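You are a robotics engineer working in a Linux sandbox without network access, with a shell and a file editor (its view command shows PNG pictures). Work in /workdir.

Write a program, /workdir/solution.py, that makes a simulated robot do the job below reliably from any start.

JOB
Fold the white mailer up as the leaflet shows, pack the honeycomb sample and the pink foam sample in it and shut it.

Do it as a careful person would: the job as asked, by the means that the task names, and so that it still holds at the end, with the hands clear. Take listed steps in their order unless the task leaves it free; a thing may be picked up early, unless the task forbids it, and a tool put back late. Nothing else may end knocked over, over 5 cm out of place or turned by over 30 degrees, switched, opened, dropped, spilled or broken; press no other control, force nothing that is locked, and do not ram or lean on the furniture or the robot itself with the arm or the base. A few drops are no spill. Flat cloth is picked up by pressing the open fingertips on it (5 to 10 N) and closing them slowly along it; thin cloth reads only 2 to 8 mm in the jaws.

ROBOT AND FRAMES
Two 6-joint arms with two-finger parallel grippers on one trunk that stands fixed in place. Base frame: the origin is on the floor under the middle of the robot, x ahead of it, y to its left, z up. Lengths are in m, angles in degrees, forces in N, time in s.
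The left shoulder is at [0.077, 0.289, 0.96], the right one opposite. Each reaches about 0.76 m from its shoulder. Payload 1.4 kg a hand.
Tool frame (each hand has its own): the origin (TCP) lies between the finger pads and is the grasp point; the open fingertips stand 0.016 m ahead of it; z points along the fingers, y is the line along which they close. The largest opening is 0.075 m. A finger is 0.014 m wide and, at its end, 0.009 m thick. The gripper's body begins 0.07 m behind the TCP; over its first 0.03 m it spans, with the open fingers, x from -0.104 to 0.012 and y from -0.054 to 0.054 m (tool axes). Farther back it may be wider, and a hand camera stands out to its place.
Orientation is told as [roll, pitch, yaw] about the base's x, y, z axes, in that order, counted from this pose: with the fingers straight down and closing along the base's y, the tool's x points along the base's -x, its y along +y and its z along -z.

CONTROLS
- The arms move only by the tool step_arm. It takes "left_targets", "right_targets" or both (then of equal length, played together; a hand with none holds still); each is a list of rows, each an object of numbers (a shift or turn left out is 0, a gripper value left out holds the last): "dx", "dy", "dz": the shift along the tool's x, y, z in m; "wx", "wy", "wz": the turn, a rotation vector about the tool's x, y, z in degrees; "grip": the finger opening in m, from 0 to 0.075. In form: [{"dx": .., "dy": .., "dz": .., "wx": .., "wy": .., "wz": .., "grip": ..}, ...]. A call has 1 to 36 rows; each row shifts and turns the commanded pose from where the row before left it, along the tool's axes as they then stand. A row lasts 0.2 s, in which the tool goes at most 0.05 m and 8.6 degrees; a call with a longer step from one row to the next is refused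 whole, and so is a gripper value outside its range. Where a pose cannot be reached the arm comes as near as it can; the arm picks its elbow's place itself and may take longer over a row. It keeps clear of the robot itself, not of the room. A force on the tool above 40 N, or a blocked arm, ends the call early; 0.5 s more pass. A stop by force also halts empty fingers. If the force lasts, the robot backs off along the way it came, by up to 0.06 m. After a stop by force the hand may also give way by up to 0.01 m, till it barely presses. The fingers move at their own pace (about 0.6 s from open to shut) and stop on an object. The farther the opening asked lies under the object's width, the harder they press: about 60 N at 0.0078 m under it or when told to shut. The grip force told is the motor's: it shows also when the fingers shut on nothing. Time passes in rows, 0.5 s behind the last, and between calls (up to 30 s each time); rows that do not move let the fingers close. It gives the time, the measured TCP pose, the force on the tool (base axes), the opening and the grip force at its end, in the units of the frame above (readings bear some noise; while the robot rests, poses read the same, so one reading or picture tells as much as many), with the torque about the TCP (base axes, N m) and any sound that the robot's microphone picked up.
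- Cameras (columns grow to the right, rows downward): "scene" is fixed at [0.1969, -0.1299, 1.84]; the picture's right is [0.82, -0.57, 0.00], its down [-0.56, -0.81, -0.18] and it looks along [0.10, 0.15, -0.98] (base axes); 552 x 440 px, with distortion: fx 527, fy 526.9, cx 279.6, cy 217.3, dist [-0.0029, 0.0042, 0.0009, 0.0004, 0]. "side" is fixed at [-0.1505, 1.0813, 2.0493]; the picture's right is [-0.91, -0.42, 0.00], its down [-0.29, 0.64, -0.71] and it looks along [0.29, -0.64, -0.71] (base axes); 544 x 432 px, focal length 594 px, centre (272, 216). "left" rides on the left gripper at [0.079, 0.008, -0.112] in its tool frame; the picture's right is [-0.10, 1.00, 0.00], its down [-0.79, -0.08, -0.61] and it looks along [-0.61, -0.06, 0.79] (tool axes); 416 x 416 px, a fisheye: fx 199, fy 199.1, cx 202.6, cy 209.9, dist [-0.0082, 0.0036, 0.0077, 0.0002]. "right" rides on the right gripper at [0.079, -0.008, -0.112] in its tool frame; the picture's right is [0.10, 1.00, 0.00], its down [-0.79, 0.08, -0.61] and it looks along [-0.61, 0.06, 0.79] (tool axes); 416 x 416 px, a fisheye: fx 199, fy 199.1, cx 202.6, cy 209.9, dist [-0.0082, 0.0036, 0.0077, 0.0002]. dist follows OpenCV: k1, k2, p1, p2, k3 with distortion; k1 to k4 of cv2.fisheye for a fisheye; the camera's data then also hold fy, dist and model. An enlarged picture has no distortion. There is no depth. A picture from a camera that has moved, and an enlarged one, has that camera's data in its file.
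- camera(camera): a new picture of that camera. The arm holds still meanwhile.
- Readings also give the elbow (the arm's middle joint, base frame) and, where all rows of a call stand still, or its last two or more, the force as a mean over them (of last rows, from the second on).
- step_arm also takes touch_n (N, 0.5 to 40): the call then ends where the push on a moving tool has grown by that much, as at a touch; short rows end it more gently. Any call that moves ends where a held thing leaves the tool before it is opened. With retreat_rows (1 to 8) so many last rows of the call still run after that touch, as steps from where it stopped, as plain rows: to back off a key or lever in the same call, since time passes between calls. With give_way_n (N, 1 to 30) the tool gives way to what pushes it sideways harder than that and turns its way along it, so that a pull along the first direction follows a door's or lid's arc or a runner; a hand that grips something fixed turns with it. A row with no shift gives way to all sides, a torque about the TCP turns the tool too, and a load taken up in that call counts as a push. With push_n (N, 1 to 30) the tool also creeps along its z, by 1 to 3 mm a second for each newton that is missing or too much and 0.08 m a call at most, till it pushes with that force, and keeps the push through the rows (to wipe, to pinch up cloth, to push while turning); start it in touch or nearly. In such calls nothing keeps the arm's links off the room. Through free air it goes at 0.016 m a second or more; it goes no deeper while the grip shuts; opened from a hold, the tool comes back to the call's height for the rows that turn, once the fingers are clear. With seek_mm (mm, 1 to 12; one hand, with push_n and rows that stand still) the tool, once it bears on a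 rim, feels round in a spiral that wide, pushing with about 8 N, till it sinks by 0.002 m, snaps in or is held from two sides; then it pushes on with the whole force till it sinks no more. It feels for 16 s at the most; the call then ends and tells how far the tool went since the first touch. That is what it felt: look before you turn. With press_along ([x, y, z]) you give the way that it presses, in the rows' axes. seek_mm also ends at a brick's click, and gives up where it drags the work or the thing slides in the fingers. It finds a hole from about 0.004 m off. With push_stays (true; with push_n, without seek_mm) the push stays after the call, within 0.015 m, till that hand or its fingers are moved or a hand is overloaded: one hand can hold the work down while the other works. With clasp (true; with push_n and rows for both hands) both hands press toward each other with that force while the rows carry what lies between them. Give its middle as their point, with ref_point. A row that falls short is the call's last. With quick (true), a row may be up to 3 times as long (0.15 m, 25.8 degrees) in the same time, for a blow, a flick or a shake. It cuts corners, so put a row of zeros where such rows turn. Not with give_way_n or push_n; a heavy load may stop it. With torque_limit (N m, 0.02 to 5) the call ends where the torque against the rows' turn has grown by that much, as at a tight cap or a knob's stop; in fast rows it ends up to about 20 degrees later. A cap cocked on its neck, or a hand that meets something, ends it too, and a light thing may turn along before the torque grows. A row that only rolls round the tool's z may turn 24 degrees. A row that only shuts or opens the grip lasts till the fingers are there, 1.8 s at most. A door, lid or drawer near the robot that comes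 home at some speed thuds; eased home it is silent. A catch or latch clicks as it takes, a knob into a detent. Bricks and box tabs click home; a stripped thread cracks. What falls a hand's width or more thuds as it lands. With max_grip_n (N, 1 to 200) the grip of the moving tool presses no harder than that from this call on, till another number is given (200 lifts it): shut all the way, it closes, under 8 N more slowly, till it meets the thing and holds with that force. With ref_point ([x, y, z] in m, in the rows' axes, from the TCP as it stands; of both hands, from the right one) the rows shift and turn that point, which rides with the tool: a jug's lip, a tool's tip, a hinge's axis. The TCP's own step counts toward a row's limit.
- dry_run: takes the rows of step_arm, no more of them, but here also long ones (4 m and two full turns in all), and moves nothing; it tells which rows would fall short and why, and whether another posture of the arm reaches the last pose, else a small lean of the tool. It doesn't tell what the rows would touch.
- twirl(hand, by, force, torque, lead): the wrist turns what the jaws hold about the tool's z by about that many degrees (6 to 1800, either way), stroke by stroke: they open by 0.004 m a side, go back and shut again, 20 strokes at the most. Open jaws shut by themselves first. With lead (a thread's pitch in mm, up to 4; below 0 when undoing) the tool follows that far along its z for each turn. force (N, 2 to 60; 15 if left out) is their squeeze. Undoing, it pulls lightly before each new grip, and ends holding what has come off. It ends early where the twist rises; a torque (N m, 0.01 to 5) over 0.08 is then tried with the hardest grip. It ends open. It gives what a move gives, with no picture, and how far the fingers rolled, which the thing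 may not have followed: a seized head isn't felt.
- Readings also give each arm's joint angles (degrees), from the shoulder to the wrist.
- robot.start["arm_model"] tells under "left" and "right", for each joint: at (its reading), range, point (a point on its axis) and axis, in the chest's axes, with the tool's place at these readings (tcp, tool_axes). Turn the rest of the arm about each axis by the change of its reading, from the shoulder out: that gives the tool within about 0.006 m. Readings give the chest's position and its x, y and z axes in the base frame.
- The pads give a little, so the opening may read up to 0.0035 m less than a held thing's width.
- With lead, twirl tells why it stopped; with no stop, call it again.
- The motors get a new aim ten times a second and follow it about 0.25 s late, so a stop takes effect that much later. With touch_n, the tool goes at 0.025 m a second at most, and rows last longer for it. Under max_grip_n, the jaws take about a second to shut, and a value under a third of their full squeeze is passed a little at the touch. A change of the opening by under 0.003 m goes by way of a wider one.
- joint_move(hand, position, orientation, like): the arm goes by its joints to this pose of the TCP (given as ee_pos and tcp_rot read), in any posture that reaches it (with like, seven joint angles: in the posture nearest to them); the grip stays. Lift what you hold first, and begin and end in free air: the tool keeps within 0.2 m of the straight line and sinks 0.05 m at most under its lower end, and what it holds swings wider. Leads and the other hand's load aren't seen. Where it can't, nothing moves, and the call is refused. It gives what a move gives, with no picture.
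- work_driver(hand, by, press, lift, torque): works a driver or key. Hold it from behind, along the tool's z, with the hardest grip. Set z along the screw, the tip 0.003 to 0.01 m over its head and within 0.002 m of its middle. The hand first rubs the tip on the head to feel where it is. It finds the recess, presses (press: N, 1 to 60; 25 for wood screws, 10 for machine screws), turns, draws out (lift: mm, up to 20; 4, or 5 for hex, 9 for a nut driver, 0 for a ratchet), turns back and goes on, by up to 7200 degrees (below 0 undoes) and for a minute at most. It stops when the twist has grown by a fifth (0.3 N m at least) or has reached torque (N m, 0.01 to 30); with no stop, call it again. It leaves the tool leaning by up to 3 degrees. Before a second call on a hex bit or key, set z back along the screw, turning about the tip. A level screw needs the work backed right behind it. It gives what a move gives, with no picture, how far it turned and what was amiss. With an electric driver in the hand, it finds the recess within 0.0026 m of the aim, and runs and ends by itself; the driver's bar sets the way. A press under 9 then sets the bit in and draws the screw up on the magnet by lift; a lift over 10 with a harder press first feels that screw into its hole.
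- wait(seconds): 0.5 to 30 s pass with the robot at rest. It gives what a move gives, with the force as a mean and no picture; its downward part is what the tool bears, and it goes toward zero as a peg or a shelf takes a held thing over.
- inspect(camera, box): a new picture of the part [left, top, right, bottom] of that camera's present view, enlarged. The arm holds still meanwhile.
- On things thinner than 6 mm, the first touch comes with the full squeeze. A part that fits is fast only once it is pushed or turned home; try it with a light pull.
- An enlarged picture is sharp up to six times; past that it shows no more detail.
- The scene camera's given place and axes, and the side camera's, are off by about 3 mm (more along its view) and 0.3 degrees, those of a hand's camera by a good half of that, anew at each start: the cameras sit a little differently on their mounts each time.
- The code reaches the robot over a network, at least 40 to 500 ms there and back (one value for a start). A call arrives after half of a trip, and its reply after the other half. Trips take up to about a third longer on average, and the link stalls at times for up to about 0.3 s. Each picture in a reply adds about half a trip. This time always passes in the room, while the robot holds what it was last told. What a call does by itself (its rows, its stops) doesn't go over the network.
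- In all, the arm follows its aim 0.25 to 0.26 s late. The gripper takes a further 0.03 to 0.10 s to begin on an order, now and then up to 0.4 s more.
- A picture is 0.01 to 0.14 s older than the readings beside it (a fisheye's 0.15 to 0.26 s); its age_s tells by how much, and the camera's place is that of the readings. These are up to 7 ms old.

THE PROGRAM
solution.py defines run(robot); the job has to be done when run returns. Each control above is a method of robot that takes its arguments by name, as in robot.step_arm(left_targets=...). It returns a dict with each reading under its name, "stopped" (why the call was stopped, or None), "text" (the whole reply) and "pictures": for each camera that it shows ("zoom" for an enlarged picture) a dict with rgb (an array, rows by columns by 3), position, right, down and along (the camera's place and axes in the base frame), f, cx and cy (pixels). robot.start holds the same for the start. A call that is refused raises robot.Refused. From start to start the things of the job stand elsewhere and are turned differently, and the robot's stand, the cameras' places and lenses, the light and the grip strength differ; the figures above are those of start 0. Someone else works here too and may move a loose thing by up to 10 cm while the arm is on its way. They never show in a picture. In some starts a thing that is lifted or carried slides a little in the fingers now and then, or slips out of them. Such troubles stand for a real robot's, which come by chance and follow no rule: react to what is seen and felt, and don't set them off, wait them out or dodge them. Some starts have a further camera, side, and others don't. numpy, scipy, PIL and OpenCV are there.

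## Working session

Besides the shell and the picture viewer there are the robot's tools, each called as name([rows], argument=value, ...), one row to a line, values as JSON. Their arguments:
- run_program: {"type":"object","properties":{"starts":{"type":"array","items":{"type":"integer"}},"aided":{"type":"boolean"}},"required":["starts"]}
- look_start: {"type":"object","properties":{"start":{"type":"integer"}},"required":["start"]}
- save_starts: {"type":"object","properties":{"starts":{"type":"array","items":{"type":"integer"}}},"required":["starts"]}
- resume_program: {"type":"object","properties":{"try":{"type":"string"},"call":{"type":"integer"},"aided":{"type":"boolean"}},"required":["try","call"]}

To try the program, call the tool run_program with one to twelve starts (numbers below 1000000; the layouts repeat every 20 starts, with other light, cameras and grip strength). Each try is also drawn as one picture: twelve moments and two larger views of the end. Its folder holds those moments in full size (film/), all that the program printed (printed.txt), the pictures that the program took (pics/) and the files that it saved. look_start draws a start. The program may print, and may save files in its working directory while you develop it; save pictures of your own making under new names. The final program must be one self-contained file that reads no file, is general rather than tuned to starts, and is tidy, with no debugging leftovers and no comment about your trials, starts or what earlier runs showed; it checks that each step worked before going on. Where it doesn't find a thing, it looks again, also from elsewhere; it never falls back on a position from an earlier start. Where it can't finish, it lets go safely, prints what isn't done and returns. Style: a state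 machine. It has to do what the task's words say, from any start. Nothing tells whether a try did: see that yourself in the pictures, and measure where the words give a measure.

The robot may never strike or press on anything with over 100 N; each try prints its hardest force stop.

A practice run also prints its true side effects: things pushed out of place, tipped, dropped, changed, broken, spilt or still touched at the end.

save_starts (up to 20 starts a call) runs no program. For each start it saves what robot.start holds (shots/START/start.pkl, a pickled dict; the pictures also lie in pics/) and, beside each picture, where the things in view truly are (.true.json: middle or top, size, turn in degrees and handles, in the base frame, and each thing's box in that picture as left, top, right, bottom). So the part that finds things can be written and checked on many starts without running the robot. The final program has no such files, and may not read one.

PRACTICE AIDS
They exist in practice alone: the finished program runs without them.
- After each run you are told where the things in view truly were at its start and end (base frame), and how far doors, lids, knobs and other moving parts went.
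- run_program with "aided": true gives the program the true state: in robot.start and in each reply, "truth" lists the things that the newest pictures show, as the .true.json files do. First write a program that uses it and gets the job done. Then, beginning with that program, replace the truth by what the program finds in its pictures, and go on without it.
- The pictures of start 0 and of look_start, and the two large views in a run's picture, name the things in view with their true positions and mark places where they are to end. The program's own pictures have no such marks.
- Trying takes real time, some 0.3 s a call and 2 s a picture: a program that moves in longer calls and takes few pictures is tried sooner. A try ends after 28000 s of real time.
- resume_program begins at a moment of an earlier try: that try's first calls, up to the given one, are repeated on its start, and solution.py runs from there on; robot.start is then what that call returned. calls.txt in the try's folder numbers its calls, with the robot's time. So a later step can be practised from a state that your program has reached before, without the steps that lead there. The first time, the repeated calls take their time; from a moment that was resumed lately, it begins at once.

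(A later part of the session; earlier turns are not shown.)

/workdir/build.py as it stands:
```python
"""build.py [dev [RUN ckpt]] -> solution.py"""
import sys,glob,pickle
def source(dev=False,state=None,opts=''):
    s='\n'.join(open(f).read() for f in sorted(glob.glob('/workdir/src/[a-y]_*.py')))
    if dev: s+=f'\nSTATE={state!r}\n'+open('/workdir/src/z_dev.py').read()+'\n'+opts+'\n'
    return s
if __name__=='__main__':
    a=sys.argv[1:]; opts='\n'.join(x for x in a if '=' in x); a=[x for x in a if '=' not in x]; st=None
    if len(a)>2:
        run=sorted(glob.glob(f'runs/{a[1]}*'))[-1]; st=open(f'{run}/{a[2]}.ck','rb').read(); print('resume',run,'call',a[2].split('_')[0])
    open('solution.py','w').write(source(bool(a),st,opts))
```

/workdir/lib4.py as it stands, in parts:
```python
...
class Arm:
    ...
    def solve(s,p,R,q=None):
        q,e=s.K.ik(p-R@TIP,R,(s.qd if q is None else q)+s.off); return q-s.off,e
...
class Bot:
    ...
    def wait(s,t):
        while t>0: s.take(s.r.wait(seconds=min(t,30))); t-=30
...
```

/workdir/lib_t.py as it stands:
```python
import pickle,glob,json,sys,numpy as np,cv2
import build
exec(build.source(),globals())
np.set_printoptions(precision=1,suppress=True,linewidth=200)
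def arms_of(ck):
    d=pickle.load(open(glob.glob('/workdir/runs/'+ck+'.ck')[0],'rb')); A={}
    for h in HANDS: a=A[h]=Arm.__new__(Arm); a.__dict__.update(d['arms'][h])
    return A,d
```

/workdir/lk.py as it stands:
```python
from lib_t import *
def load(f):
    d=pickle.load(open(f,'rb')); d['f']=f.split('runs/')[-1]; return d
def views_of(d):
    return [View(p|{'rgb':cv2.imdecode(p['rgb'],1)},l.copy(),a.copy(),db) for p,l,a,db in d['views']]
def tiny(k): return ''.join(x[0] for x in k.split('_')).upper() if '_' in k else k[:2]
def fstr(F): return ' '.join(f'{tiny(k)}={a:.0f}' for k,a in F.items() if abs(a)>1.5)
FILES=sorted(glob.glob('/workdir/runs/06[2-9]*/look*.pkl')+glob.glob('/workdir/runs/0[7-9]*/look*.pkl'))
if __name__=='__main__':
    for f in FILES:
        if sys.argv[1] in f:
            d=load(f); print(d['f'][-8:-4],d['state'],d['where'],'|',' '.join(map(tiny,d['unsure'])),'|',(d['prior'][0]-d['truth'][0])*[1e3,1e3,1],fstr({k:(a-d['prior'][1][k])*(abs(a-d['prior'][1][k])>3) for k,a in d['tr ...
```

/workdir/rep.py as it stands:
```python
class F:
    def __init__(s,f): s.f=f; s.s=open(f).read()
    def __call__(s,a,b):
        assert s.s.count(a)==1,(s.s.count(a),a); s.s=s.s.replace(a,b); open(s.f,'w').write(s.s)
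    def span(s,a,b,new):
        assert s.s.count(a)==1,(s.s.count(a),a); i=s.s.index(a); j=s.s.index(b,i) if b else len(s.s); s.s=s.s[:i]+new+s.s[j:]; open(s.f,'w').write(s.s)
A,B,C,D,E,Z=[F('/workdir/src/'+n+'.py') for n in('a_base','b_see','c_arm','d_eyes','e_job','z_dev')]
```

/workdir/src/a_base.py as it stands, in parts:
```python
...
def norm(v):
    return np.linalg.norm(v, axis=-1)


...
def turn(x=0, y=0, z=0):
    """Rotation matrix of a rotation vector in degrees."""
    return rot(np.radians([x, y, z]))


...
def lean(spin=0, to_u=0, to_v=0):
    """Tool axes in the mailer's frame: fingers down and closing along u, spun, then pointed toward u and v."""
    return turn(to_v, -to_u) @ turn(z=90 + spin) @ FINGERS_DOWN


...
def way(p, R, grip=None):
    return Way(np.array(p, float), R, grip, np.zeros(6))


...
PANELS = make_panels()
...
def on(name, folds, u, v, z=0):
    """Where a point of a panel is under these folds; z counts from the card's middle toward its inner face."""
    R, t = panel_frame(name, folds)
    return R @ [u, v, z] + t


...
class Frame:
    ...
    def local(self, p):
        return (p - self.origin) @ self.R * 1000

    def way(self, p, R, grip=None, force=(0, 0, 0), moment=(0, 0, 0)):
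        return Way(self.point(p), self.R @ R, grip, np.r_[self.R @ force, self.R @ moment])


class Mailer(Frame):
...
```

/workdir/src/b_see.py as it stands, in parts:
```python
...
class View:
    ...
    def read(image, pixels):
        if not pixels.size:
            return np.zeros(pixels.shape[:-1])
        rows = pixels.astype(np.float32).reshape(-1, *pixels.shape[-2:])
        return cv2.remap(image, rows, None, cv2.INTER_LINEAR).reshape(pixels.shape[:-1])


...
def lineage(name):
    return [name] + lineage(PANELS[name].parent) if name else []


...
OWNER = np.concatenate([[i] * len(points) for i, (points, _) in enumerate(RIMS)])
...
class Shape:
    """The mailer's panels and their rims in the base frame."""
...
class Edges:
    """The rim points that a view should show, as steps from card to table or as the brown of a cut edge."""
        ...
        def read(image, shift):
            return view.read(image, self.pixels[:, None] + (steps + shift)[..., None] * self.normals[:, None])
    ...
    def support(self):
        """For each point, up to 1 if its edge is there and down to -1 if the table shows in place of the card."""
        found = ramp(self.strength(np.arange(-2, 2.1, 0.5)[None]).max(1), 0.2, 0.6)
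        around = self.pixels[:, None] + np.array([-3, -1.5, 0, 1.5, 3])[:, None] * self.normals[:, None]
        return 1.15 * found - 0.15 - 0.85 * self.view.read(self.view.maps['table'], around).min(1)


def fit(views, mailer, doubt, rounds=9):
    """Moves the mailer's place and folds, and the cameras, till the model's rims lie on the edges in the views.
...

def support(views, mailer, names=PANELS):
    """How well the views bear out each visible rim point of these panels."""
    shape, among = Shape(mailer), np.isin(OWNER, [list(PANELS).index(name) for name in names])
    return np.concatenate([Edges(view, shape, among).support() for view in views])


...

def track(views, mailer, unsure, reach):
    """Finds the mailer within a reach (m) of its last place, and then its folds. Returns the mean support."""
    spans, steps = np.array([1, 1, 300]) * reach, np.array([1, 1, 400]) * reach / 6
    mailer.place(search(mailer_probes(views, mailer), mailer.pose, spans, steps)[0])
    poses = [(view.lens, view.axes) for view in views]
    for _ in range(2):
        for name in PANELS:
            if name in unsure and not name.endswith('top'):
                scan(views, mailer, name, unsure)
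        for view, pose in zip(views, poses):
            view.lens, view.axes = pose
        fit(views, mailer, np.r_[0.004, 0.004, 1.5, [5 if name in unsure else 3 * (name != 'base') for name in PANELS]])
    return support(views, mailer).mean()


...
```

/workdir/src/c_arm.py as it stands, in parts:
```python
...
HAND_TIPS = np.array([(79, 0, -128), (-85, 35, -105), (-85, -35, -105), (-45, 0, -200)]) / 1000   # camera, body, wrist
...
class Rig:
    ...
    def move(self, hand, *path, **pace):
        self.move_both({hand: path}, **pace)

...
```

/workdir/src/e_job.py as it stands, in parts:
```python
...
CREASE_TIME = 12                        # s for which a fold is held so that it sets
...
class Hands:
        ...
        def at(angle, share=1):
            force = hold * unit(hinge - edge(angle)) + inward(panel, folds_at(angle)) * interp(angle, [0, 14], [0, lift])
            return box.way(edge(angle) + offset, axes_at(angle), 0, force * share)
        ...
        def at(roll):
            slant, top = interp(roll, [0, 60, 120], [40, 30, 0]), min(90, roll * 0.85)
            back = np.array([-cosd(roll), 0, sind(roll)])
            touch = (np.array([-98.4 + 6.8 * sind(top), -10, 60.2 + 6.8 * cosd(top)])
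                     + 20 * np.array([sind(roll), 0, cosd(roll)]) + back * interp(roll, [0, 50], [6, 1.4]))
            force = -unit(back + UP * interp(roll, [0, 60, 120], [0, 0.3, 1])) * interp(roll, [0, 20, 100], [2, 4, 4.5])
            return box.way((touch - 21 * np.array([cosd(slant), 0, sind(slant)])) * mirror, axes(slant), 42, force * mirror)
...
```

```bash
cd /workdir; for r in 19 7 5 10 14; do echo "-- $r"; W=170 ./lg 063_start$r "shut_lid" | grep -v "=====" | sed -E 's/ (LW|RW)=[0-9-]+//g' | head -$([ $r = 19 ] && echo 8 || echo 6); done; W=170 ./lg 063_start7 "shut_lid" | sed -E 's/ (LW|RW)=[0-9-]+//g' | sed -n '8,60p'
```

```text
-- 19
595 shut_lid r[56 92 41] e[6 16 28] r4 f0 g0.0/37 fr=91 ba=82 tu=53 | [-8.5 -5.3] -0.5
   ! 598 ['stopped in row 5 (right hand): the force on the tool passed its limit at 40 N (the readings are from after the stop); the commanded pose is now the 
598 shut_lid r[62 63 0] e[12 0 -10] r4 f0 g0.0/0 fr=91 ba=82 tu=53 | [-8.7 -6. ] -0.8
TROUBLE stopped in row 5 (right hand): the force on the tool passed its limit at 40 N (the readings are from after the stop); the commanded pose is now the measured one
-- 7
609 shut_lid r[53 72 -7] e[3 -5 -20] r2 f0 g0.0/37 ba=82 tu=55 fr=90 | [-0.1 0.1] -0.1
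612 shut_lid r[53 62 6] e[3 -1 -4] r1 f0 g0.0/37 ba=82 tu=55 fr=90 | [-0.7 -3.4] -1.5
615 shut_lid r[52 62 3] e[2 -1 -2] r1 f10 g0.0/36 ba=82 tu=55 fr=90 | [-1.2 -6.3] -2.7
619 LOOK [403.2 131.2 -87.4] fr=90 ba=82 tu=55
620 shut_lid l[47 69 185] e[2 -2 -5] r1 f1 g40.2/0 ba=82 tu=59 fr=90 | [-0.2 -10.7] -0.2
623 follow l[46 66 181] e[1 1 0] r0 f1 g40.2/0 ba=82 tu=65 fr=90 | [-0.4 -10.8] -0.1
-- 5
596 shut_lid r[49 80 12] e[-1 3 -1] r1 f0 g0.0/37 ba=82 fr=91 tu=53 | [-0. -0.] 0.0
599 shut_lid r[50 62 9] e[0 -1 -1] r1 f0 g0.0/37 ba=82 fr=91 tu=53 | [-0. -0.1] 0.1
602 shut_lid r[51 64 1] e[1 2 -4] r1 f10 g0.0/37 ba=82 fr=91 tu=53 | [-0. -0.2] 0.1
606 LOOK [407.9 127.9 -85.6] fr=91 ba=82 tu=53
607 shut_lid l[46 68 186] e[1 -3 -4] r1 f1 g40.2/0 ba=82 fr=91 tu=63 | [-0.6 -4.8] -0.1
609 follow l[45 66 182] e[0 0 1] r0 f1 g40.2/0 ba=82 li=2 fr=91 tu=69 | [-0.6 -4.7] -0.2
-- 10
   ! 622 ['the right forearm leant on something, up to 5 N']
622 shut_lid r[44 81 11] e[-6 4 -2] r2 f0 g0.2/38 ba=83 fr=91 tu=58 | [-0.1 0. ] 0.0
   ! 623 ['the right forearm leant on something, up to 4 N']
   ! 624 ['the right forearm leant on something, up to 4 N']
625 shut_lid r[51 64 7] e[1 1 -3] r0 f0 g0.2/37 ba=83 fr=91 tu=58 | [-0.4 -1.6] -0.8
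628 shut_lid r[51 60 1] e[1 -3 -4] r1 f10 g0.2/37 ba=83 fr=91 tu=58 | [-0.5 -2.2] -1.0
-- 14
608 shut_lid r[45 89 25] e[-5 12 12] r4 f0 g0.0/39 fr=90 ba=82 tu=50 | [-0. 0.1] -0.1
611 shut_lid r[51 64 9] e[1 1 -1] r0 f0 g0.0/38 fr=90 ba=82 tu=50 | [-0. 0.1] -0.1
614 shut_lid r[53 61 1] e[3 -2 -4] r1 f10 g0.0/38 fr=90 ba=82 tu=50 | [-0.2 -0.2] -0.2
618 LOOK [403.5 128.7 -85.5] fr=90 ba=82 tu=50
619 shut_lid l[46 70 184] e[1 -1 -6] r1 f1 g40.2/0 fr=90 ba=82 tu=65 | [-0.5 -1.6] 0.1
621 follow l[45 67 182] e[0 1 0] r0 f1 g40.2/0 fr=90 ba=82 tu=71 | [-0.5 -1.6] 0.1
624 follow l[45 54 174] e[1 3 1] r1 f2 g40.2/0 ba=82 li=6 tu=78 fr=90 | [-0.4 -10.9] -0.1
625 follow l[45 32 163] e[0 -4 1] r1 f3 g40.2/0 ba=88 li=9 tu=92 fr=90 | [-0.4 -10.9] -0.1
626 follow l[45 15 154] e[0 -6 2] r1 f5 g40.2/0 ba=91 li=15 tu=100 fr=90 | [-0.4 -10.9] -0.1
627 follow l[44 15 153] e[-1 -6 2] r1 f6 g40.0/0 ba=91 li=15 tu=101 fr=90 | [-0.4 -10.9] -0.1
628 follow l[44 15 153] e[-1 -6 2] r1 f6 g40.0/0 ba=91 li=15 tu=101 fr=90 | [-0.4 -10.9] -0.1
629 follow l[44 17 153] e[-1 -4 1] r1 f7 g40.0/0 ba=91 li=14 tu=104 fr=90 | [-0.4 -10.7] -0.2
630 follow l[42 11 133] e[-3 0 -9] r1 f9 g40.3/1 ba=91 li=9 tu=123 fr=90 | [-1. -7.8] 1.0
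631 follow l[42 11 134] e[-3 -1 -9] r1 f7 g40.3/0 ba=91 li=9 tu=123 fr=90 | [-1. -7.8] 1.0
632 follow l[42 11 134] e[-3 0 -8] r1 f6 g40.3/1 ba=91 li=9 tu=123 fr=90 | [-1. -7.8] 1.0
633 follow l[42 12 134] e[-3 0 -8] r1 f5 g40.3/0 ba=91 li=9 tu=123 fr=90 | [-1. -7.8] 1.0
634 follow l[42 17 134] e[-3 13 1] r2 f4 g40.3/1 ba=91 li=7 tu=129 fr=90 | [-0.9 -6.9] 1.2
635 follow l[43 16 134] e[-2 12 1] r2 f3 g40.3/1 ba=91 li=8 tu=128 fr=90 | [-0.9 -6.8] 1.1
636 follow l[43 15 134] e[-2 10 1] r2 f2 g40.3/1 ba=91 li=8 tu=128 fr=90 | [-0.9 -6.8] 1.2
637 follow l[46 11 134] e[1 7 1] r2 f2 g40.3/1 ba=91 li=10 tu=125 fr=90 | [1.7 -6.4] 0.9
638 follow l[46 6 131] e[1 8 7] r2 f1 g40.3/1 ba=91 li=14 tu=125 fr=90 | [1.7 -6.4] 0.8
639 follow l[46 6 131] e[1 8 7] r2 f1 g40.4/2 ba=91 li=14 tu=125 fr=90 | [1.7 -6.4] 0.8
640 follow l[46 6 131] e[1 7 6] r2 f2 g40.3/1 ba=91 li=14 tu=125 fr=90 | [1.7 -6.3] 0.8
641 follow l[47 5 130] e[2 6 6] r2 f2 g40.3/1 ba=91 li=15 tu=125 fr=90 | [1.7 -6.4] 0.8
642 follow l[47 0 123] e[2 6 9] r2 f3 g40.3/1 ba=91 li=20 tu=127 fr=90 | [1.7 -6.4] 0.9
643 follow l[47 -1 122] e[2 6 7] r2 f3 g40.4/2 ba=91 li=21 tu=128 fr=90 | [1.8 -6.5] 0.9
644 follow l[47 -1 122] e[2 5 7] r2 f4 g40.4/2 ba=91 li=21 tu=128 fr=90 | [1.8 -6.4] 0.9
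645 follow l[48 -2 121] e[3 4 6] r2 f5 g40.3/1 ba=91 li=22 tu=127 fr=90 | [1.9 -6.4] 0.9
   ! 646 ['stopped in row 4 (left hand): the held thing left the tool; the commanded pose is now the measured one']
649 follow l[51 -9 107] e[6 5 3] r2 f5 g33.4/3 ba=91 li=32 tu=138 fr=90 | [4.7 -9.3] 0.1
650 follow l[51 -9 107] e[6 5 2] r2 f5 g33.4/3 ba=91 li=32 tu=138 fr=90 | [4.7 -9.3] 0.1
651 follow l[51 -9 106] e[6 5 2] r2 f4 g33.4/4 ba=91 li=32 tu=138 fr=90 | [4.7 -9.3] 0.1
652 follow l[51 -9 106] e[6 5 2] r2 f4 g33.5/3 ba=91 li=32 tu=138 fr=90 | [4.7 -9.4] 0.0
653 follow l[50 -16 100] e[5 2 4] r1 f3 g33.5/3 ba=91 li=40 tu=135 fr=90 | [4.6 -9.3] -0.0
654 follow l[50 -16 99] e[5 1 2] r1 f4 g33.5/3 ba=91 li=41 tu=135 fr=90 | [4.6 -9.4] 0.0
655 follow l[49 -17 97] e[5 0 1] r1 f4 g33.3/3 ba=91 li=43 tu=135 fr=90 | [4.5 -9.3] -0.0
656 follow l[48 -20 92] e[3 1 5] r1 f4 g33.3/4 ba=91 li=49 tu=133 fr=90 | [4.4 -9.3] -0.0
657 follow l[47 -21 90] e[3 0 3] r1 f4 g33.5/4 ba=91 li=51 tu=133 fr=90 | [4.4 -9.3] -0.0
658 follow l[43 -29 78] e[-2 -4 -1] r1 f5 g33.4/4 ba=91 li=64 tu=129 fr=90 | [-0.1 -9.5] -0.2
659 follow l[42 -29 76] e[-3 -5 -3] r1 f5 g33.4/3 ba=91 li=67 tu=128 fr=90 | [-0.9 -8.9] -0.0
660 follow l[42 -29 76] e[-3 -5 -3] r1 f5 g33.4/3 ba=91 li=67 tu=128 fr=90 | [-0.9 -8.9] -0.0
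661 follow l[42 -29 76] e[-3 -5 -3] r1 f5 g33.4/4 ba=91 li=67 tu=128 fr=90 | [-0.9 -8.9] -0.0
662 follow l[42 -30 71] e[-3 -3 0] r1 f4 g33.4/4 ba=91 li=72 tu=127 fr=90 | [-1.7 -7.7] 0.4
663 shut_lid l[43 -29 78] e[-2 3 2] r1 f3 g33.6/4 ba=91 li=68 tu=125 fr=90 | [-1.5 -6.3] 0.8
664 shut_lid l[44 -38 76] e[-1 9 4] r2 f3 g60.5/1 ba=91 li=68 tu=105 fr=90 | [-0.9 -8.4] 0.3
665 shut_lid l[43 -46 62] e[-2 2 -1] r0 f4 g60.5/0 ba=91 li=82 tu=97 fr=90 | [-1.5 -11.9] -0.6
666 shut_lid l[44 -46 51] e[-1 2 -2] r0 f5 g60.5/1 ba=91 li=90 tu=89 fr=89 | [-1.6 -11.8] -0.6
667 shut_lid l[44 -46 49] e[-1 1 -1] r0 f8 g60.5/0 ba=91 li=91 tu=88 fr=89 | [-1.6 -11.9] -0.6
668 shut_lid l[43 -47 48] e[-1 1 -1] r1 f12 g60.5/1 ba=91 li=91 tu=88 fr=89 | [-1.6 -11.9] -0.6
669 shut_lid l[43 -44 52] e[-2 -10 -1] r2 f12 g32.7/7 ba=91 li=92 tu=88 fr=89 | [-2.3 -6.3] 0.9
670 waited ba=91 li=92 tu=88 fr=89 | [-2.3 -6.4] 0.9
671 shut_lid l[42 -49 49] e[-3 -6 -1] r2 f12 g49.8/1 ba=88 li=95 tu=84 fr=89 | [-2.4 -6.6] 0.9
672 shut_lid l[45 -42 112] e[0 1 -1] r0 f0 g49.8/0 ba=88 li=87 tu=91 fr=89 | [-2.2 -6.8] 0.9
673 shut_lid r[159 78 62] e[3 -10 -8] r2 f0 g0.0/36 ba=88 li=87 tu=91 fr=89 | [-1.9 -8.5] -0.2
674 home l[-232 -10 128] e[-2 0 -2] r0 f0 g0.0/42 r[231 -9 129] e[1 1 -1] r0 f0 g0.0/37 ba=88 li=87 tu=91 fr=89 | [-1.8 -8.5] -0.3
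678 LOOK [405.5 133.2 -87.7] fr=89 ba=88 li=87 tu=91
===== 680 shut_lid t=1279
```

```bash
cd /workdir; cat dry2.py; ls runs/063_start19/*.ck | tail -3; cat geo.py | head -30
```

```text
"""offline kinematic run of the job: dry2.py START [first-state]"""
import build,pickle,json,glob,sys,geo,os
exec(build.source())
np.set_printoptions(precision=1,suppress=True,linewidth=200)
i=int(sys.argv[1]); T={}
for f in glob.glob(f'shots/{i}/pics/*.true.json'):
    for x in json.load(open(f))['things']: T[x['name']]=x
tr=lambda n:np.r_[T[n]['centre'][:2],T[n]['yaw']]
SM={'honeycomb':tr('honeycomb sample'),'foam':tr('pink foam sample')}
class R_:
    start=pickle.load(open(f'shots/{i}/start.pkl','rb')); Refused=KeyError
class K:
    def __init__(s,a): s.a=a
    def fk(s,q,full):
        p,R,pts,axs=s.a.chain(q); return p,R,np.vstack([np.cross(axs,p-pts).T,axs.T]),pts
G={'PANELS':{k:(0,0,0,p.outline) for k,p in PANELS.items()},'frame':panel_frame}
Rig.call=lambda s,*a,**k:None
_solve=Arm.solve; MISS=[0]
def solve(s,*a):
    q,m=_solve(s,*a)
    if sys._getframe(1).f_code.co_name=='move_both': MISS[0]=max(MISS[0],m)
    return q,m
Arm.solve=solve
_aim=Arm.aim
def aim(s,q,l): p=_aim(s,q,l); return p+(q,s.sent)
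Arm.aim=aim
def send(s,plan,rest):
    worst={}; bt=(999,); qs={h:[] for h in plan[0]}
    for n,row in enumerate(plan):
        for h,(p,g) in row.items():
            a=s.arms[h]; a.q=p[2]; qs[h].append(np.degrees(a.q))
            if g is not None: a.opening=max(g,2.8)
        if n%2 and n<len(plan)-1: continue
        parts={h:geo.armpts(K(a),a.q,a.opening/1000) for h,a in s.arms.items()}
        for h,(p,g) in row.items():
            a=s.arms[h]; C={('CMD'+k,'slab'):np.maximum(P[:,0]-.169,P[:,2]-.845).min()*1000 for k,P in geo.armpts(K(a),p[3],a.opening/1000).items()}
            C.update(geo.clear(G,parts[h],job.box.origin,job.box.R,job.folds))
            for (k,pn),d in C.items():
                if k in('f','shank') and pn!='slab' and (a.load.any() or not os.environ.get('F')): continue
                if d<(0 if k in('f','shank') else 7): key=f'{h[0]}.{k}/{pn}'; worst[key]=min(worst.get(key,(99,)),(round(d),n))
        bt=min(bt,geo.between(parts['left'],parts['right'])+(n,))
    lim=any(np.abs(np.array(q)[:,3]).max()>82 or np.abs(np.array(q)[:,5]).max()>110 or np.abs(np.array(q)[:,4]-90).max()>82 or np.array(q)[:,2].min()<25 or np.array(q)[:,2].max()>170 for q in qs.values())
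    f=sys._getframe(1)
    while f.f_code.co_name in('move','move_both'): f=f.f_back
    if worst or lim or bt[0]<35 or MISS[0]>1e-3: print(' ',f.f_code.co_name,f.f_lineno,f'/{len(plan)}',{h[0]:' '.join(f'{a:.0f}..{b:.0f}' for a,b in zip(np.min(q,0)[2:],np.max(q,0)[2:])) for h,q in qs.items()} if lim else '',' '.join(f'{k}={d}@{n}' for k,(d,n) in worst.items()),bt if bt[0]<35 else '',f'MISS {MISS[0]*1e3:.0f}' if MISS[0]>1e-3 else '')
    MISS[0]=0
Rig.send=send; Rig.settle=lambda *a:None
def grip(s,h,mm,n=200): s.arms[h].opening=mm or 54
Rig.grip=grip
Eyes.hand=Eyes.overhead=lambda *a:None; Eyes.sight=lambda *a:1; Eyes.calibrate=lambda *a:True; Eyes.align_scene=Eyes.measure=lambda *a:None
mailer_probes=lambda *a:'box'; sample_probes=lambda v,n,f:(n,f)
def search(p,c,*a):
    if p=='box': return tr('white mailer'),1
    return SM[p[0]],1*(not p[1] or norm(SM[p[0]][:2]-c[:2])<.02)
def table_seen(s,P):
    ok=(P[...,1]>tr('white mailer')[1]-.55)&(P[...,0]>.2)
    for p in SM.values(): ok&=~(np.abs(Frame(p).local(P)[...,:2])<SAMPLE_HALF+5).all(-1)
    return ok
Hands.table_seen=table_seen
_carry=Hands.carry
def carry(s,n,p,g,f): print('   carry',n,p*[1e3,1e3,1],g*[1e3,1e3,1],s.choose_grasp(p,g,f)); _carry(s,n,p,g,f); SM[n]=g
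Hands.carry=carry
Hands.meet_edge=lambda s,h,spot,*a:(s.move(h,spot.raised(50),spot),spot.p)[1]
job=Job(R_()); state='survey'; last=None; XW=os.environ.get('XW')
while state and not(len(sys.argv)>2 and state.startswith(sys.argv[2])):
    if os.environ.get('SKIP') and state in('lift_back','calibrate fine'): state='pack honeycomb'; job.box.place(PLACE_FOR_PACKING); job.folds.update({k:90 for k in PANELS if '_' in k and 'wing' not in k},front=85,back=87); job.home(*HANDS)
    if state!=last and len(sys.argv)<3: print(state)
    if XW and state.startswith('calibrate'): job.place_for_walls[0]=float(XW)
    last=state; name,*a=state.split(); state=getattr(job,name)(*a)
runs/063_start19/598_end.ck
runs/063_start19/89_lift_back.ck
runs/063_start19/8_calibrate_rough.ck
import numpy as np, pickle
from scipy.spatial import cKDTree
def boxpts(x0,x1,y0,y1,z0,z1,s=8):
    g=[np.linspace(a,b,max(2,int((b-a)/s)+1)) for a,b in((x0,x1),(y0,y1),(z0,z1))]
    P=np.stack(np.meshgrid(*g),-1).reshape(-1,3); return P[((P==[x0,y0,z0])|(P==[x1,y1,z1])).any(1)]
def handpts(g):
    """mm, origin at fingertip, tool axes -> dict of parts"""
    F=[]
    for z in np.arange(0,-87,-4.3):
        t=-z/86; x0=-7-53*t**1.25; x1=7+5*t; th=9+13*t
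        for x in np.linspace(x0,x1,int((x1-x0)/5)+2): F+=[(x,g/2,z),(x,g/2+th,z),(x,g/2+th/2,z)]
    F=np.array(F); w=max(46,g/2+17)
    a=np.linspace(0,2*np.pi,16,endpoint=False)
    cyl=np.array([(-45+32*np.cos(t),32*np.sin(t),z) for t in a for z in range(-116,-190,-12)])
    F=np.vstack([F,F*[1,-1,1]])
    return {'f':F[F[:,2]>-12],'shank':F[F[:,2]<-12],'body':np.vstack([boxpts(-104 if g>30 else -96,12,-w,w,-116,-86),cyl]),'cam':np.vstack([np.array([79,0,-128])+22*sph(),boxpts(0,66,-6,6,-134,-122)])}
def sph(n=40):
    i=np.arange(n)+.5; z=1-2*i/n; a=i*2.39996; return np.c_[np.sqrt(1-z*z)*np.cos(a),np.sqrt(1-z*z)*np.sin(a),z]
S=sph()
def armpts(K,q,g):
    p,R,J,pts=K.fk(q,True); tip=p+R@[0,0,.016]; d={k:v/1000@R.T+tip for k,v in handpts(g*1000).items()}
    ax4=J[3:,3]; ax5=J[3:,4]
    cs=[(pts[3]+ax4*t,.035) for t in(-.02,.02)]+[(pts[4]-ax5*t,.035) for t in(0,.04)]+[((pts[3]+pts[4])/2,.035)]
    d['wrist']=np.vstack([c+r*S for c,r in cs]); d['fore']=np.vstack([pts[2]+(pts[3]-pts[2])*t+.04*S for t in np.linspace(0,.9,8)])
    return d
def polydist(P,poly):
    A=np.array(poly,float); B=np.roll(A,-1,0); E=B-A; D=P[:,None,:2]-A
    t=np.clip((D*E).sum(-1)/(E*E).sum(-1),0,1); d=np.linalg.norm(D-t[...,None]*E,axis=-1).min(1)
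    c=E[:,0]*D[...,1]-E[:,1]*D[...,0]; d[(c>=-20).all(1)|(c<=20).all(1)]=0
    return np.hypot(d,P[:,2])-1.4
```

```bash
cd /workdir; ls runs/063_start19/*shut* runs/063_start7/*shut* runs/063_start5/*shut*; cat > t8.py <<'EOF'
from lib_t import *
for ck in('063_start19/5*_shut_lid','063_start7/60*_shut_lid','063_start5/59*_shut_lid'):
    try: A,d=arms_of(ck)
    except IndexError: A,d=arms_of(sorted(glob.glob('runs/'+ck.split('/')[0]+'/[56]*wing_left.ck'))[-1][5:-3])
    a=A['right']; box=Mailer(*d['box']); print(ck,box.pose*[1e3,1e3,1],np.degrees(a.errors[:6]))
    for p,l in(((160,85,70),(0,-45,5)),((105,81,47),(0,-48,-1)),((50,77,25),(0,-52,-7)),((50,77,13),(0,-52,-7)),((50,63,5),(0,-52,-7)),((50,63,5),(0,-50,-3))):
        w=box.way(p,lean(*l)); q,m=a.solve(w.p,w.R); a.wanted=q; print('  ',p,np.degrees(q),round(m*1e3,1))
print(np.degrees(a.limits))
EOF
python t8.py
```

```text
runs/063_start5/655_shut_lid.ck
runs/063_start7/678_shut_lid.ck
063_start19/5*_shut_lid [402.6 135.3 -82.2] [-0.8  0.8 -0.1  3.2  0.2  1.4]
   (160, 85, 70) [19.1 63.2 54.9 41.7 46.7 15.7] 0.0
   (105, 81, 47) [24.1 76.3 36.3 48.2 43.3 20.8] 0.0
   (50, 77, 25) [28.5 86.2 25.  44.  39.3 30.3] 3.1
   (50, 77, 13) [28.5 87.5 25.  42.5 39.4 30.4] 3.2
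   (50, 63, 5) [29.  88.3 25.  45.1 38.9 28.2] 1.0
   (50, 63, 5) [29.6 81.4 37.4 37.3 42.3 28.5] 0.0
063_start7/60*_shut_lid [409.6 130.6 -84.7] [ 1.7  0.4  0.1 -4.  -0.9 -2.3]
   (160, 85, 70) [15.6 61.4 59.7 44.5 48.  21.4] 0.0
   (105, 81, 47) [20.6 73.5 43.1 49.8 44.7 26.6] 0.0
   (50, 77, 25) [25.  86.7 25.  50.5 40.5 35. ] 2.2
   (50, 77, 13) [25.  88.  25.  48.9 40.5 35.1] 2.3
   (50, 63, 5) [25.5 88.8 25.  51.4 40.  32.9] 0.1
   (50, 63, 5) [26.2 79.6 42.3 39.7 43.8 34.4] 0.0
063_start5/59*_shut_lid [408.1 127.9 -85.7] [ 0.6  0.9 -0.1  0.8 -1.2  0.8]
   (160, 85, 70) [16.5 58.6 64.5 37.4 48.4 19.3] 0.0
   (105, 81, 47) [21.4 69.8 49.9 41.3 45.  24.6] 0.0
   (50, 77, 25) [25.9 86.2 25.  47.9 40.4 31.3] 0.8
   (50, 77, 13) [25.9 87.6 25.  46.4 40.5 31.4] 0.8
   (50, 63, 5) [26.4 82.5 37.2 40.  40.4 31.1] 0.0
   (50, 63, 5) [27.1 76.  49.1 31.1 44.3 32.6] 0.0
[[-148.  -88.    2.  -88.    2. -118.]
 [ 173.  118.  175.   88.  178.  118.]]ls: cannot access 'runs/063_start19/*shut*': No such file or directory
```

```bash
cd /workdir
grep -n "PLACE_FOR_CLOSING = " src/e_job.py; for P in "0.40, 0.13, -85" "0.38, 0.12, -85" "0.37, 0.11, -85"; do sed -i "s/^PLACE_FOR_CLOSING = .*/PLACE_FOR_CLOSING = $P/" src/e_job.py; echo "#### $P"; SKIP=1 python dry2.py 19 | sed -n '/^fold_tuck/,$p' | cut -c1-200; done
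```

```text
5:PLACE_FOR_CLOSING = 0.40, 0.13, -85
#### 0.40, 0.13, -85
fold_tuck
fold_wing right
  follow 759 /3  r.body/right_wing=5@2  
  fold_wing 1444 /1  r.body/right_wing=5@0  
  fold_wing 1446 /19  r.body/right_wing=5@0  
fold_wing left
  fold_wing 1441 /17 {'l': '59..96 62..82 36..64 -12..75'}   
shut_lid
  shut_lid 1480 /3  r.body/lid=6@2 r.body/right_wing=6@2  
  shut_lid 1482 /5  r.body/lid=6@0 r.body/right_wing=6@0  
  shut_lid 1495 /11  r.body/lid=4@0 r.body/right_wing=4@0  
#### 0.38, 0.12, -85
fold_tuck
fold_wing right
  follow 759 /3  r.body/right_wing=5@2  
  fold_wing 1444 /1  r.body/right_wing=5@0  
  fold_wing 1446 /19  r.body/right_wing=5@0  
fold_wing left
shut_lid
  shut_lid 1480 /3  r.body/lid=6@2 r.body/right_wing=6@2  
  shut_lid 1482 /5  r.body/lid=6@0 r.body/right_wing=6@0  
  shut_lid 1495 /11  r.body/lid=4@0 r.body/right_wing=4@0  
#### 0.37, 0.11, -85
fold_tuck
fold_wing right
  follow 759 /3  r.body/right_wing=5@2  
  fold_wing 1444 /1  r.body/right_wing=5@0  
  fold_wing 1446 /19  r.body/right_wing=5@0  
fold_wing left
shut_lid
  shut_lid 1480 /3  r.body/lid=6@2 r.body/right_wing=6@2  
  shut_lid 1482 /5  r.body/lid=6@0 r.body/right_wing=6@0  
  shut_lid 1495 /11  r.body/lid=4@0 r.body/right_wing=4@0  
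```

```bash
cd /workdir; cat > /tmp/p.py <<'EOF'
from rep import *
E("PLACE_FOR_CLOSING = 0.37, 0.11, -85","PLACE_FOR_CLOSING = 0.38, 0.115, -85")
E("return box.way((50, 63 + gap, z + 5), lean(0, -52, -7), 0)","return box.way((60, 61 + gap, z + 5), lean(0, -53, -4), 0)")
E("touch, slant = on('tuck', folds, 45,","touch, slant = on('tuck', folds, 52,")
E("{name: folds[name] + 1}, 45,","{name: folds[name] + 1}, 52,")
E("'lid': lid}, 45, 180","'lid': lid}, 52, 180")
E("""        self.move('left', *(at(0, a, push=4, moment=0.25) for a in range(95, 141, 5)))
        self.rig.wait(CREASE_TIME)
        self.move('left', *(at(0, a, push=2) for a in range(140, 84, -5)))
""","""        self.move('left', *(at(0, a, push=interp(a, [125, 147], [4, 9]), moment=interp(a, [125, 147], [0.25, 0.45]))
                            for a in (*range(95, 146, 5), 147)))
        self.rig.wait(CREASE_TIME)
        self.move('left', *(at(0, a, push=2) for a in range(145, 84, -5)))
""")
EOF
python /tmp/p.py; F=1 SKIP=1 python dry2.py 19 | sed -n '/^shut_lid/,$p' | cut -c1-200; for x in 0.29 0.35; do XW=$x python dry2.py 19 | sed -n '/^fold_front/,/^fold_back/p' | cut -c1-200; done; sed -i 's/(0, -53, -4)/(0, -53, -4)/' t8.py; python - <<'EOF'
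from lib_t import *
for ck in('063_start19/598_end','063_start7/678_shut_lid','063_start5/655_shut_lid'):
    A,d=arms_of(ck); a=A['right']; box=Mailer((.385,.12,-83))
    for p,l in(((60,75,25),(0,-53,-4)),((60,61,5),(0,-53,-4))):
        w=box.way(p,lean(*l)); q,m=a.solve(w.p,w.R); a.wanted=q; print('  ',p,np.degrees(q),round(m*1e3,1))
EOF
```

```text
shut_lid
  home 913 /13  l.shank/tuck=-1@4  
fold_front
  fold_front 1278 /6  l.body/front=2@5 l.cam/front=4@4  
  fold_front 1279 /12  l.body/front=4@0  
  fold_front 1282 /15  l.body/front=3@14 l.cam/front=0@14 l.cam/left_front_ear=7@14  
  press 917 /5  r.body/right_inner=3@0  
  let_go 1011 /2  l.body/front=3@0 l.cam/front=0@0 l.cam/left_front_ear=7@0  
  unpress 920 /6  r.body/right_inner=3@0  
fold_back
fold_front
  fold_front 1278 /6  l.body/front=3@5 l.cam/front=4@5  
  fold_front 1279 /13 {'l': '69..129 23..85 50..71 -69..-50'} l.body/front=4@0  MISS 5
  fold_front 1282 /15 {'l': '69..139 11..85 50..79 -69..-46'} l.body/front=3@14 l.cam/front=1@14  MISS 4
  press 917 /5  r.body/right_inner=4@0  
  let_go 1011 /2  l.body/front=3@0 l.cam/front=1@0  
  unpress 920 /6  r.body/right_inner=4@0  
fold_back
   (60, 75, 25) [26.9 73.3 51.4 32.6 38.6 26.8] 0.0
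   (60, 61, 5) [27.4 71.9 59.4 25.4 38.8 27.6] 0.0
   (60, 75, 25) [24.4 74.6 49.7 40.  39.6 30.6] 0.0
   (60, 61, 5) [24.9 73.2 57.9 32.7 39.7 31.3] 0.0
   (60, 75, 25) [25.6 73.8 50.5 35.3 39.7 27.7] 0.0
   (60, 61, 5) [26.1 72.3 58.7 28.  39.9 28.5] 0.0
```

```bash
cd /workdir; python - <<'EOF'
from lib_t import *
A,d=arms_of('063_start19/598_end'); a=A['left']; a.errors[:]=0; a.limits=a.limits.copy(); a.limits[1,3]=2
for x in(.29,.35):
  box=Mailer((x,.18,-81))
  for u in(40,0,-40):
    for l in(10,20,30,40,50):
        a.wanted=np.radians([0,30,100,10,70,-60]); o=[]
        for an in(65,90,120,135,147):
            w=box.way(on('front',{'front':an},u,-85.5),turn(x=90-an)@lean(-90,l)); q,m=a.solve(w.p,w.R); a.wanted=q; o.append(f'{np.degrees(q[2]):.0f}/{np.degrees(q[3]):.0f}/{np.degrees(q[5]):.0f}')
        print(x,u,l,*o,' cam',box.local(w.p+w.R@HAND_TIPS[0]).round())
EOF
```

```text
0.29 40 10 153/2/-23 138/22/-37 110/52/-54 93/71/-63 77/87/-70  cam [-60.  71.  81.]
0.29 40 20 163/-12/-28 146/12/-40 117/45/-56 100/64/-64 85/81/-71  cam [-78.  55.  71.]
0.29 40 30 172/-27/-34 154/2/-44 124/38/-58 107/58/-65 92/75/-72  cam [-92.  37.  59.]
0.29 40 40 172/-26/-40 160/-8/-47 130/31/-59 113/51/-66 99/68/-72  cam [-103.   17.   46.]
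0.29 40 50 172/-26/-52 166/-20/-50 135/23/-61 119/44/-67 106/62/-73  cam [-109.   -5.   32.]
0.29 0 10 162/-1/-26 145/21/-43 116/52/-60 99/70/-68 84/85/-74  cam [-100.   71.   81.]
0.29 0 20 171/-12/-33 152/14/-48 121/47/-63 104/65/-70 90/80/-76  cam [-118.   55.   71.]
0.29 0 30 172/-12/-40 158/7/-53 126/42/-67 109/61/-73 95/76/-77  cam [-132.   37.   59.]
0.29 0 40 172/-9/-53 163/0/-59 131/38/-71 114/57/-76 101/72/-80  cam [-143.   17.   46.]
0.29 0 50 172/-11/-79 166/-6/-67 134/35/-75 118/54/-79 106/69/-82  cam [-149.   -5.   32.]
0.29 -40 10 170/-1/-32 151/22/-51 121/52/-67 104/69/-73 89/83/-78  cam [-140.   71.   81.]
0.29 -40 20 172/-1/-40 156/17/-58 124/49/-71 107/67/-76 93/81/-80  cam [-158.   55.   71.]
0.29 -40 30 172/2/-53 160/13/-66 128/47/-76 111/64/-80 97/78/-83  cam [-172.   37.   59.]
0.29 -40 40 172/5/-82 162/11/-75 130/46/-82 114/62/-84 101/76/-86  cam [-183.   17.   46.]
0.29 -40 50 172/4/-115 162/12/-88 132/46/-89 117/62/-89 105/74/-89  cam [-189.   -5.   32.]
0.35 40 10 147/-1/-35 126/26/-45 92/62/-58 70/84/-66 46/104/-72  cam [-60.  71.  81.]
0.35 40 20 156/-14/-41 134/17/-48 100/55/-60 79/77/-67 58/97/-73  cam [-78.  55.  71.]
0.35 40 30 164/-28/-46 141/8/-51 107/48/-62 86/70/-68 68/89/-74  cam [-92.  37.  59.]
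0.35 40 40 170/-43/-51 147/-1/-54 113/41/-63 94/63/-69 77/82/-74  cam [-103.   17.   46.]
0.35 40 50 172/-54/-56 151/-11/-56 119/34/-64 101/56/-69 85/75/-74  cam [-109.   -5.   32.]
0.35 0 10 155/-5/-40 133/25/-50 99/62/-64 78/82/-70 57/100/-75  cam [-100.   71.   81.]
0.35 0 20 163/-16/-46 139/18/-55 104/56/-66 84/77/-72 65/95/-77  cam [-118.   55.   71.]
0.35 0 30 170/-28/-53 145/11/-59 109/52/-69 90/72/-74 72/90/-78  cam [-132.   37.   59.]
0.35 0 40 172/-33/-60 149/5/-64 114/47/-72 95/68/-77 79/85/-80  cam [-143.   17.   46.]
0.35 0 50 172/-38/-70 152/-1/-69 118/43/-76 100/64/-79 86/81/-82  cam [-149.   -5.   32.]
0.35 -40 10 162/-7/-47 138/24/-57 103/61/-69 83/81/-75 64/98/-79  cam [-140.   71.   81.]
0.35 -40 20 169/-16/-54 143/19/-63 107/58/-73 87/78/-77 70/94/-81  cam [-158.   55.   71.]
0.35 -40 30 172/-20/-63 147/16/-69 111/55/-77 92/75/-80 75/91/-83  cam [-172.   37.   59.]
0.35 -40 40 172/-20/-75 149/13/-76 114/53/-81 96/72/-84 80/88/-85  cam [-183.   17.   46.]
0.35 -40 50 172/-24/-87 149/13/-85 116/52/-87 99/71/-88 85/85/-88  cam [-189.   -5.   32.]
```

```bash
cd /workdir; cat > ev4.py <<'EOF'
from lk import *
from multiprocessing import Pool
cv2.setNumThreads(1)
def one(f):
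    d=load(f); T=d['truth'][1]
    if not any(s in d['state']+' '+d['where'] for s in sys.argv[2].split(',')): return
    V=views_of(d); m=Mailer(*d['truth'][:2]); fit(V,m,np.array([.002,.002,1]+[0 if n=='base' else 1 for n in PANELS])); o=[]
    for n in PANELS:
        if sys.argv[1] in n:
            A=np.arange(0,125,3); S=np.array([support(V,Mailer(m.pose,m.folds|{n:a}),[p for p in PANELS if n in lineage(p)]).sum() for a in A])
            far=np.abs(A-T[n])>25
            o.append(f'{tiny(n)} {T[n]:.0f}: {A[S.argmax()]}({S.max():.0f}) alt {A[far][S[far].argmax()]}({S[far].max():.0f})')
    return d['f'][2:].replace('look','')[:-4]+' '+' | '.join(o)
for r in Pool(2).map(one,[f for f in FILES if '063' in f],1):
    if r: print(r)
EOF
export OMP_NUM_THREADS=1 OPENBLAS_NUM_THREADS=1; python ev4.py ear "left fold_ears,right fold_ears"; python ev4.py wing "right fold_wing,left fold_wing"
```

```text
3_start10/0242 LFE 86: 84(30) alt 57(23) | LBE 86: 87(28) alt 111(19) | RFE -1: 15(30) alt 39(28) | RBE -1: 0(35) alt 117(1)
3_start10/0269 LFE 86: 81(29) alt 57(23) | LBE 86: 84(33) alt 111(19) | RFE 88: 84(27) alt 60(19) | RBE 82: 81(36) alt 111(10)
3_start14/0209 LFE 87: 84(37) alt 60(30) | LBE 86: 84(27) alt 57(14) | RFE -1: 15(29) alt 27(25) | RBE -1: 0(35) alt 24(0)
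3_start14/0236 LFE 87: 87(37) alt 60(31) | LBE 86: 84(33) alt 60(13) | RFE 87: 84(25) alt 36(19) | RBE 86: 84(29) alt 111(16)
3_start19/0195 LFE 85: 81(35) alt 60(31) | LBE 85: 81(26) alt 57(13) | RFE -1: 24(34) alt 27(34) | RBE -1: 3(35) alt 24(-1)
3_start19/0222 LFE 85: 81(37) alt 57(30) | LBE 85: 84(29) alt 111(11) | RFE 88: 84(33) alt 39(30) | RBE 83: 81(41) alt 114(18)
3_start2/0199 LFE 81: 81(30) alt 48(20) | LBE 86: 87(33) alt 60(14) | RFE -1: 81(29) alt 81(29) | RBE -1: 3(36) alt 24(-0)
3_start2/0226 LFE 81: 78(38) alt 42(30) | LBE 86: 84(32) alt 60(12) | RFE 89: 84(38) alt 117(22) | RBE 84: 84(33) alt 111(17)
3_start5/0195 LFE 88: 87(32) alt 60(27) | LBE 85: 81(28) alt 60(13) | RFE -1: 15(37) alt 30(32) | RBE -1: 3(39) alt 117(-0)
3_start5/0222 LFE 88: 84(33) alt 54(27) | LBE 85: 81(32) alt 60(12) | RFE 85: 81(33) alt 39(25) | RBE 84: 87(44) alt 120(18)
3_start7/0207 LFE 85: 81(35) alt 60(26) | LBE 85: 87(33) alt 57(12) | RFE -1: 15(30) alt 27(26) | RBE -1: 3(38) alt 27(0)
3_start7/0234 LFE 85: 81(31) alt 57(22) | LBE 85: 81(34) alt 111(9) | RFE 89: 87(31) alt 15(25) | RBE 85: 84(37) alt 111(19)
3_start10/0575 LW 0: 0(38) alt 27(-13) | RW 95: 93(22) alt 120(5)
3_start10/0619 LW 96: 99(36) alt 123(19) | RW 95: 93(21) alt 120(3)
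3_start14/0561 LW 0: 0(46) alt 96(-13) | RW 97: 108(37) alt 123(28)
3_start14/0605 LW 96: 93(30) alt 123(10) | RW 97: 105(35) alt 123(26)
3_start19/0547 LW 0: 0(42) alt 123(-20) | RW 96: 93(46) alt 66(35)
3_start19/0592 LW 95: 93(38) alt 69(8) | RW 96: 93(52) alt 69(35)
3_start5/0548 LW 0: 0(40) alt 123(-20) | RW 96: 96(46) alt 69(24)
3_start5/0593 LW 95: 93(40) alt 120(1) | RW 96: 99(44) alt 69(23)
3_start7/0558 LW -0: 3(35) alt 93(-16) | RW 95: 105(37) alt 123(24)
3_start7/0606 LW 95: 93(31) alt 123(3) | RW 95: 105(31) alt 123(20)
```

```bash
cd /workdir; cat > /tmp/p.py <<'EOF'
from rep import *
B.span("def support(views","def track(",'''def edges_of(views, mailer, names=PANELS):
    shape, among = Shape(mailer), np.isin(OWNER, [list(PANELS).index(name) for name in names])
    return [Edges(view, shape, among) for view in views]


def scan(views, mailer, name, unsure):
    """Tries a fold at all its angles, and takes the best if the views clearly favour it over the present one.
    Edges that the other panels account for do not count."""
    shares = {name: 0.55, name.replace('inner', 'top'): 0.45} if name.endswith('inner') else {name: 1}
    moving = [panel for panel in PANELS if name in lineage(panel)]
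    loose = set(unsure) & set(moving) - {name}
    names = [panel for panel in moving if not loose & set(lineage(panel))]
    present = sum(mailer.folds[fold] for fold in shares)
    taken = [edges.pixels[edges.support() > 0.5] for edges in edges_of(views, mailer, set(PANELS) - set(moving))]

    def score(angle):
        trial = Mailer(mailer.pose, mailer.folds | {fold: angle * share for fold, share in shares.items()})
        total = -interp(abs(angle - present), [0, 25], [0, 5])
        for edges, pixels in zip(edges_of(views, trial, names), taken):
            total += np.minimum(edges.support(), norm(edges.pixels[:, None] - pixels).min(1, initial=9) > 4).sum()
        return total
    most = 60 if name == 'base' else 181 if len(shares) > 1 else 125
    best = max(np.r_[present, 0:most:3 * len(shares)], key=score)
    if best != present:
        mailer.folds.update({fold: best * share for fold, share in shares.items()})


''')
B("    return support(views, mailer).mean()","    return np.concatenate([edges.support() for edges in edges_of(views, mailer)]).mean()")
EOF
python /tmp/p.py; python - <<'EOF'
s=open('/workdir/ev4.py').read()
s=s.replace("S=np.array([support(V,Mailer(m.pose,m.folds|{n:a}),[p for p in PANELS if n in lineage(p)]).sum() for a in A])",
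"mv=[p for p in PANELS if n in lineage(p)]; tk=[e.pixels[e.support()>.5] for e in edges_of(V,m,set(PANELS)-set(mv))]; S=np.array([sum(np.minimum(e.support(),norm(e.pixels[:,None]-px).min(1,initial=9)>4).sum() for e,px in zip(edges_of(V,Mailer(m.pose,m.folds|{n:a}),mv),tk)) for a in A])")
s=s.replace("({S[far].max():.0f})","({S[far].max():.0f}) at82({S[27]:.0f})")
open('/workdir/ev4.py','w').write(s)
EOF
export OMP_NUM_THREADS=1 OPENBLAS_NUM_THREADS=1; python ev4.py front_ear "left fold_ears,right fold_ears,fold_back fold_back" | cut -c1-150; python ev4.py right_wing "right fold_wing,fold_tuck fold_tuck"
```

```text
3_start10/0201 LFE -1: 3(13) alt 114(-8) at82(-10) | RFE -1: 0(21) alt 45(-2) at82(-2)
3_start10/0212 LFE -1: 3(19) alt 30(-2) at82(-3) | RFE -1: 3(17) alt 27(-1) at82(-3)
3_start10/0242 LFE 86: 84(5) alt 57(-2) at82(5) | RFE -1: 3(16) alt 39(-0) at82(-3)
3_start10/0269 LFE 86: 87(6) alt 60(-2) at82(6) | RFE 88: 84(9) alt 60(-0) at82(6)
3_start14/0169 LFE -1: 0(16) alt 30(-8) at82(-10) | RFE -1: 0(19) alt 39(-1) at82(-2)
3_start14/0180 LFE -1: 0(19) alt 39(-6) at82(-7) | RFE -1: 3(18) alt 36(-1) at82(-3)
3_start14/0209 LFE 87: 84(8) alt 60(-2) at82(7) | RFE -1: 3(17) alt 27(-1) at82(-3)
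3_start14/0236 LFE 87: 90(8) alt 60(-2) at82(6) | RFE 87: 84(7) alt 57(-1) at82(5)
3_start19/0155 LFE -1: 0(-0) alt 84(-8) at82(-8) | RFE -1: 0(12) alt 90(1) at82(1)
3_start19/0166 LFE -1: 3(4) alt 45(-3) at82(-3) | RFE -1: 3(11) alt 90(1) at82(1)
3_start19/0195 LFE 85: 84(4) alt 60(-1) at82(4) | RFE -1: 3(11) alt 33(-1) at82(-2)
3_start19/0222 LFE 85: 81(6) alt 57(-2) at82(6) | RFE 88: 87(7) alt 63(-2) at82(5)
3_start2/0158 LFE -1: 0(19) alt 24(-6) at82(-10) | RFE -1: 0(18) alt 93(0) at82(-2)
3_start2/0169 LFE -1: 0(20) alt 24(-5) at82(-7) | RFE -1: 3(15) alt 33(-2) at82(-3)
3_start2/0199 LFE 81: 81(7) alt 48(-2) at82(7) | RFE -1: 3(11) alt 84(2) at82(2)
3_start2/0226 LFE 81: 78(8) alt 48(1) at82(8) | RFE 89: 87(13) alt 117(2) at82(9)
3_start5/0155 LFE -1: 0(5) alt 117(-7) at82(-8) | RFE -1: 0(16) alt 87(-2) at82(-2)
3_start5/0166 LFE -1: 3(10) alt 45(-3) at82(-3) | RFE -1: 3(10) alt 36(-1) at82(-3)
3_start5/0195 LFE 88: 84(6) alt 60(-1) at82(4) | RFE -1: 3(14) alt 33(-1) at82(-3)
3_start5/0222 LFE 88: 84(6) alt 60(-1) at82(5) | RFE 85: 87(10) alt 57(-1) at82(10)
3_start7/0166 LFE -1: 3(9) alt 42(-7) at82(-8) | RFE -1: 0(18) alt 42(-2) at82(-2)
3_start7/0177 LFE -1: 3(12) alt 36(-1) at82(-3) | RFE -1: 3(16) alt 39(-1) at82(-3)
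3_start7/0207 LFE 85: 84(9) alt 57(0) at82(9) | RFE -1: 3(16) alt 39(-1) at82(-3)
3_start7/0234 LFE 85: 84(9) alt 57(-0) at82(9) | RFE 89: 84(12) alt 63(1) at82(9)
3_start10/0534 RW -1: 0(21) alt 99(-13) at82(-21)
3_start10/0575 RW 95: 93(11) alt 120(-3) at82(-8)
3_start14/0510 RW -2: 0(49) alt 69(-16) at82(-17)
3_start14/0561 RW 97: 99(12) alt 69(0) at82(2)
3_start19/0506 RW -1: 3(42) alt 33(-15) at82(-19)
3_start19/0547 RW 96: 93(14) alt 63(4) at82(5)
3_start5/0502 RW -2: 0(36) alt 48(-13) at82(-18)
3_start5/0548 RW 96: 96(22) alt 51(2) at82(4)
3_start7/0512 RW -1: 0(42) alt 75(-16) at82(-16)
3_start7/0558 RW 95: 96(21) alt 123(-4) at82(3)
```

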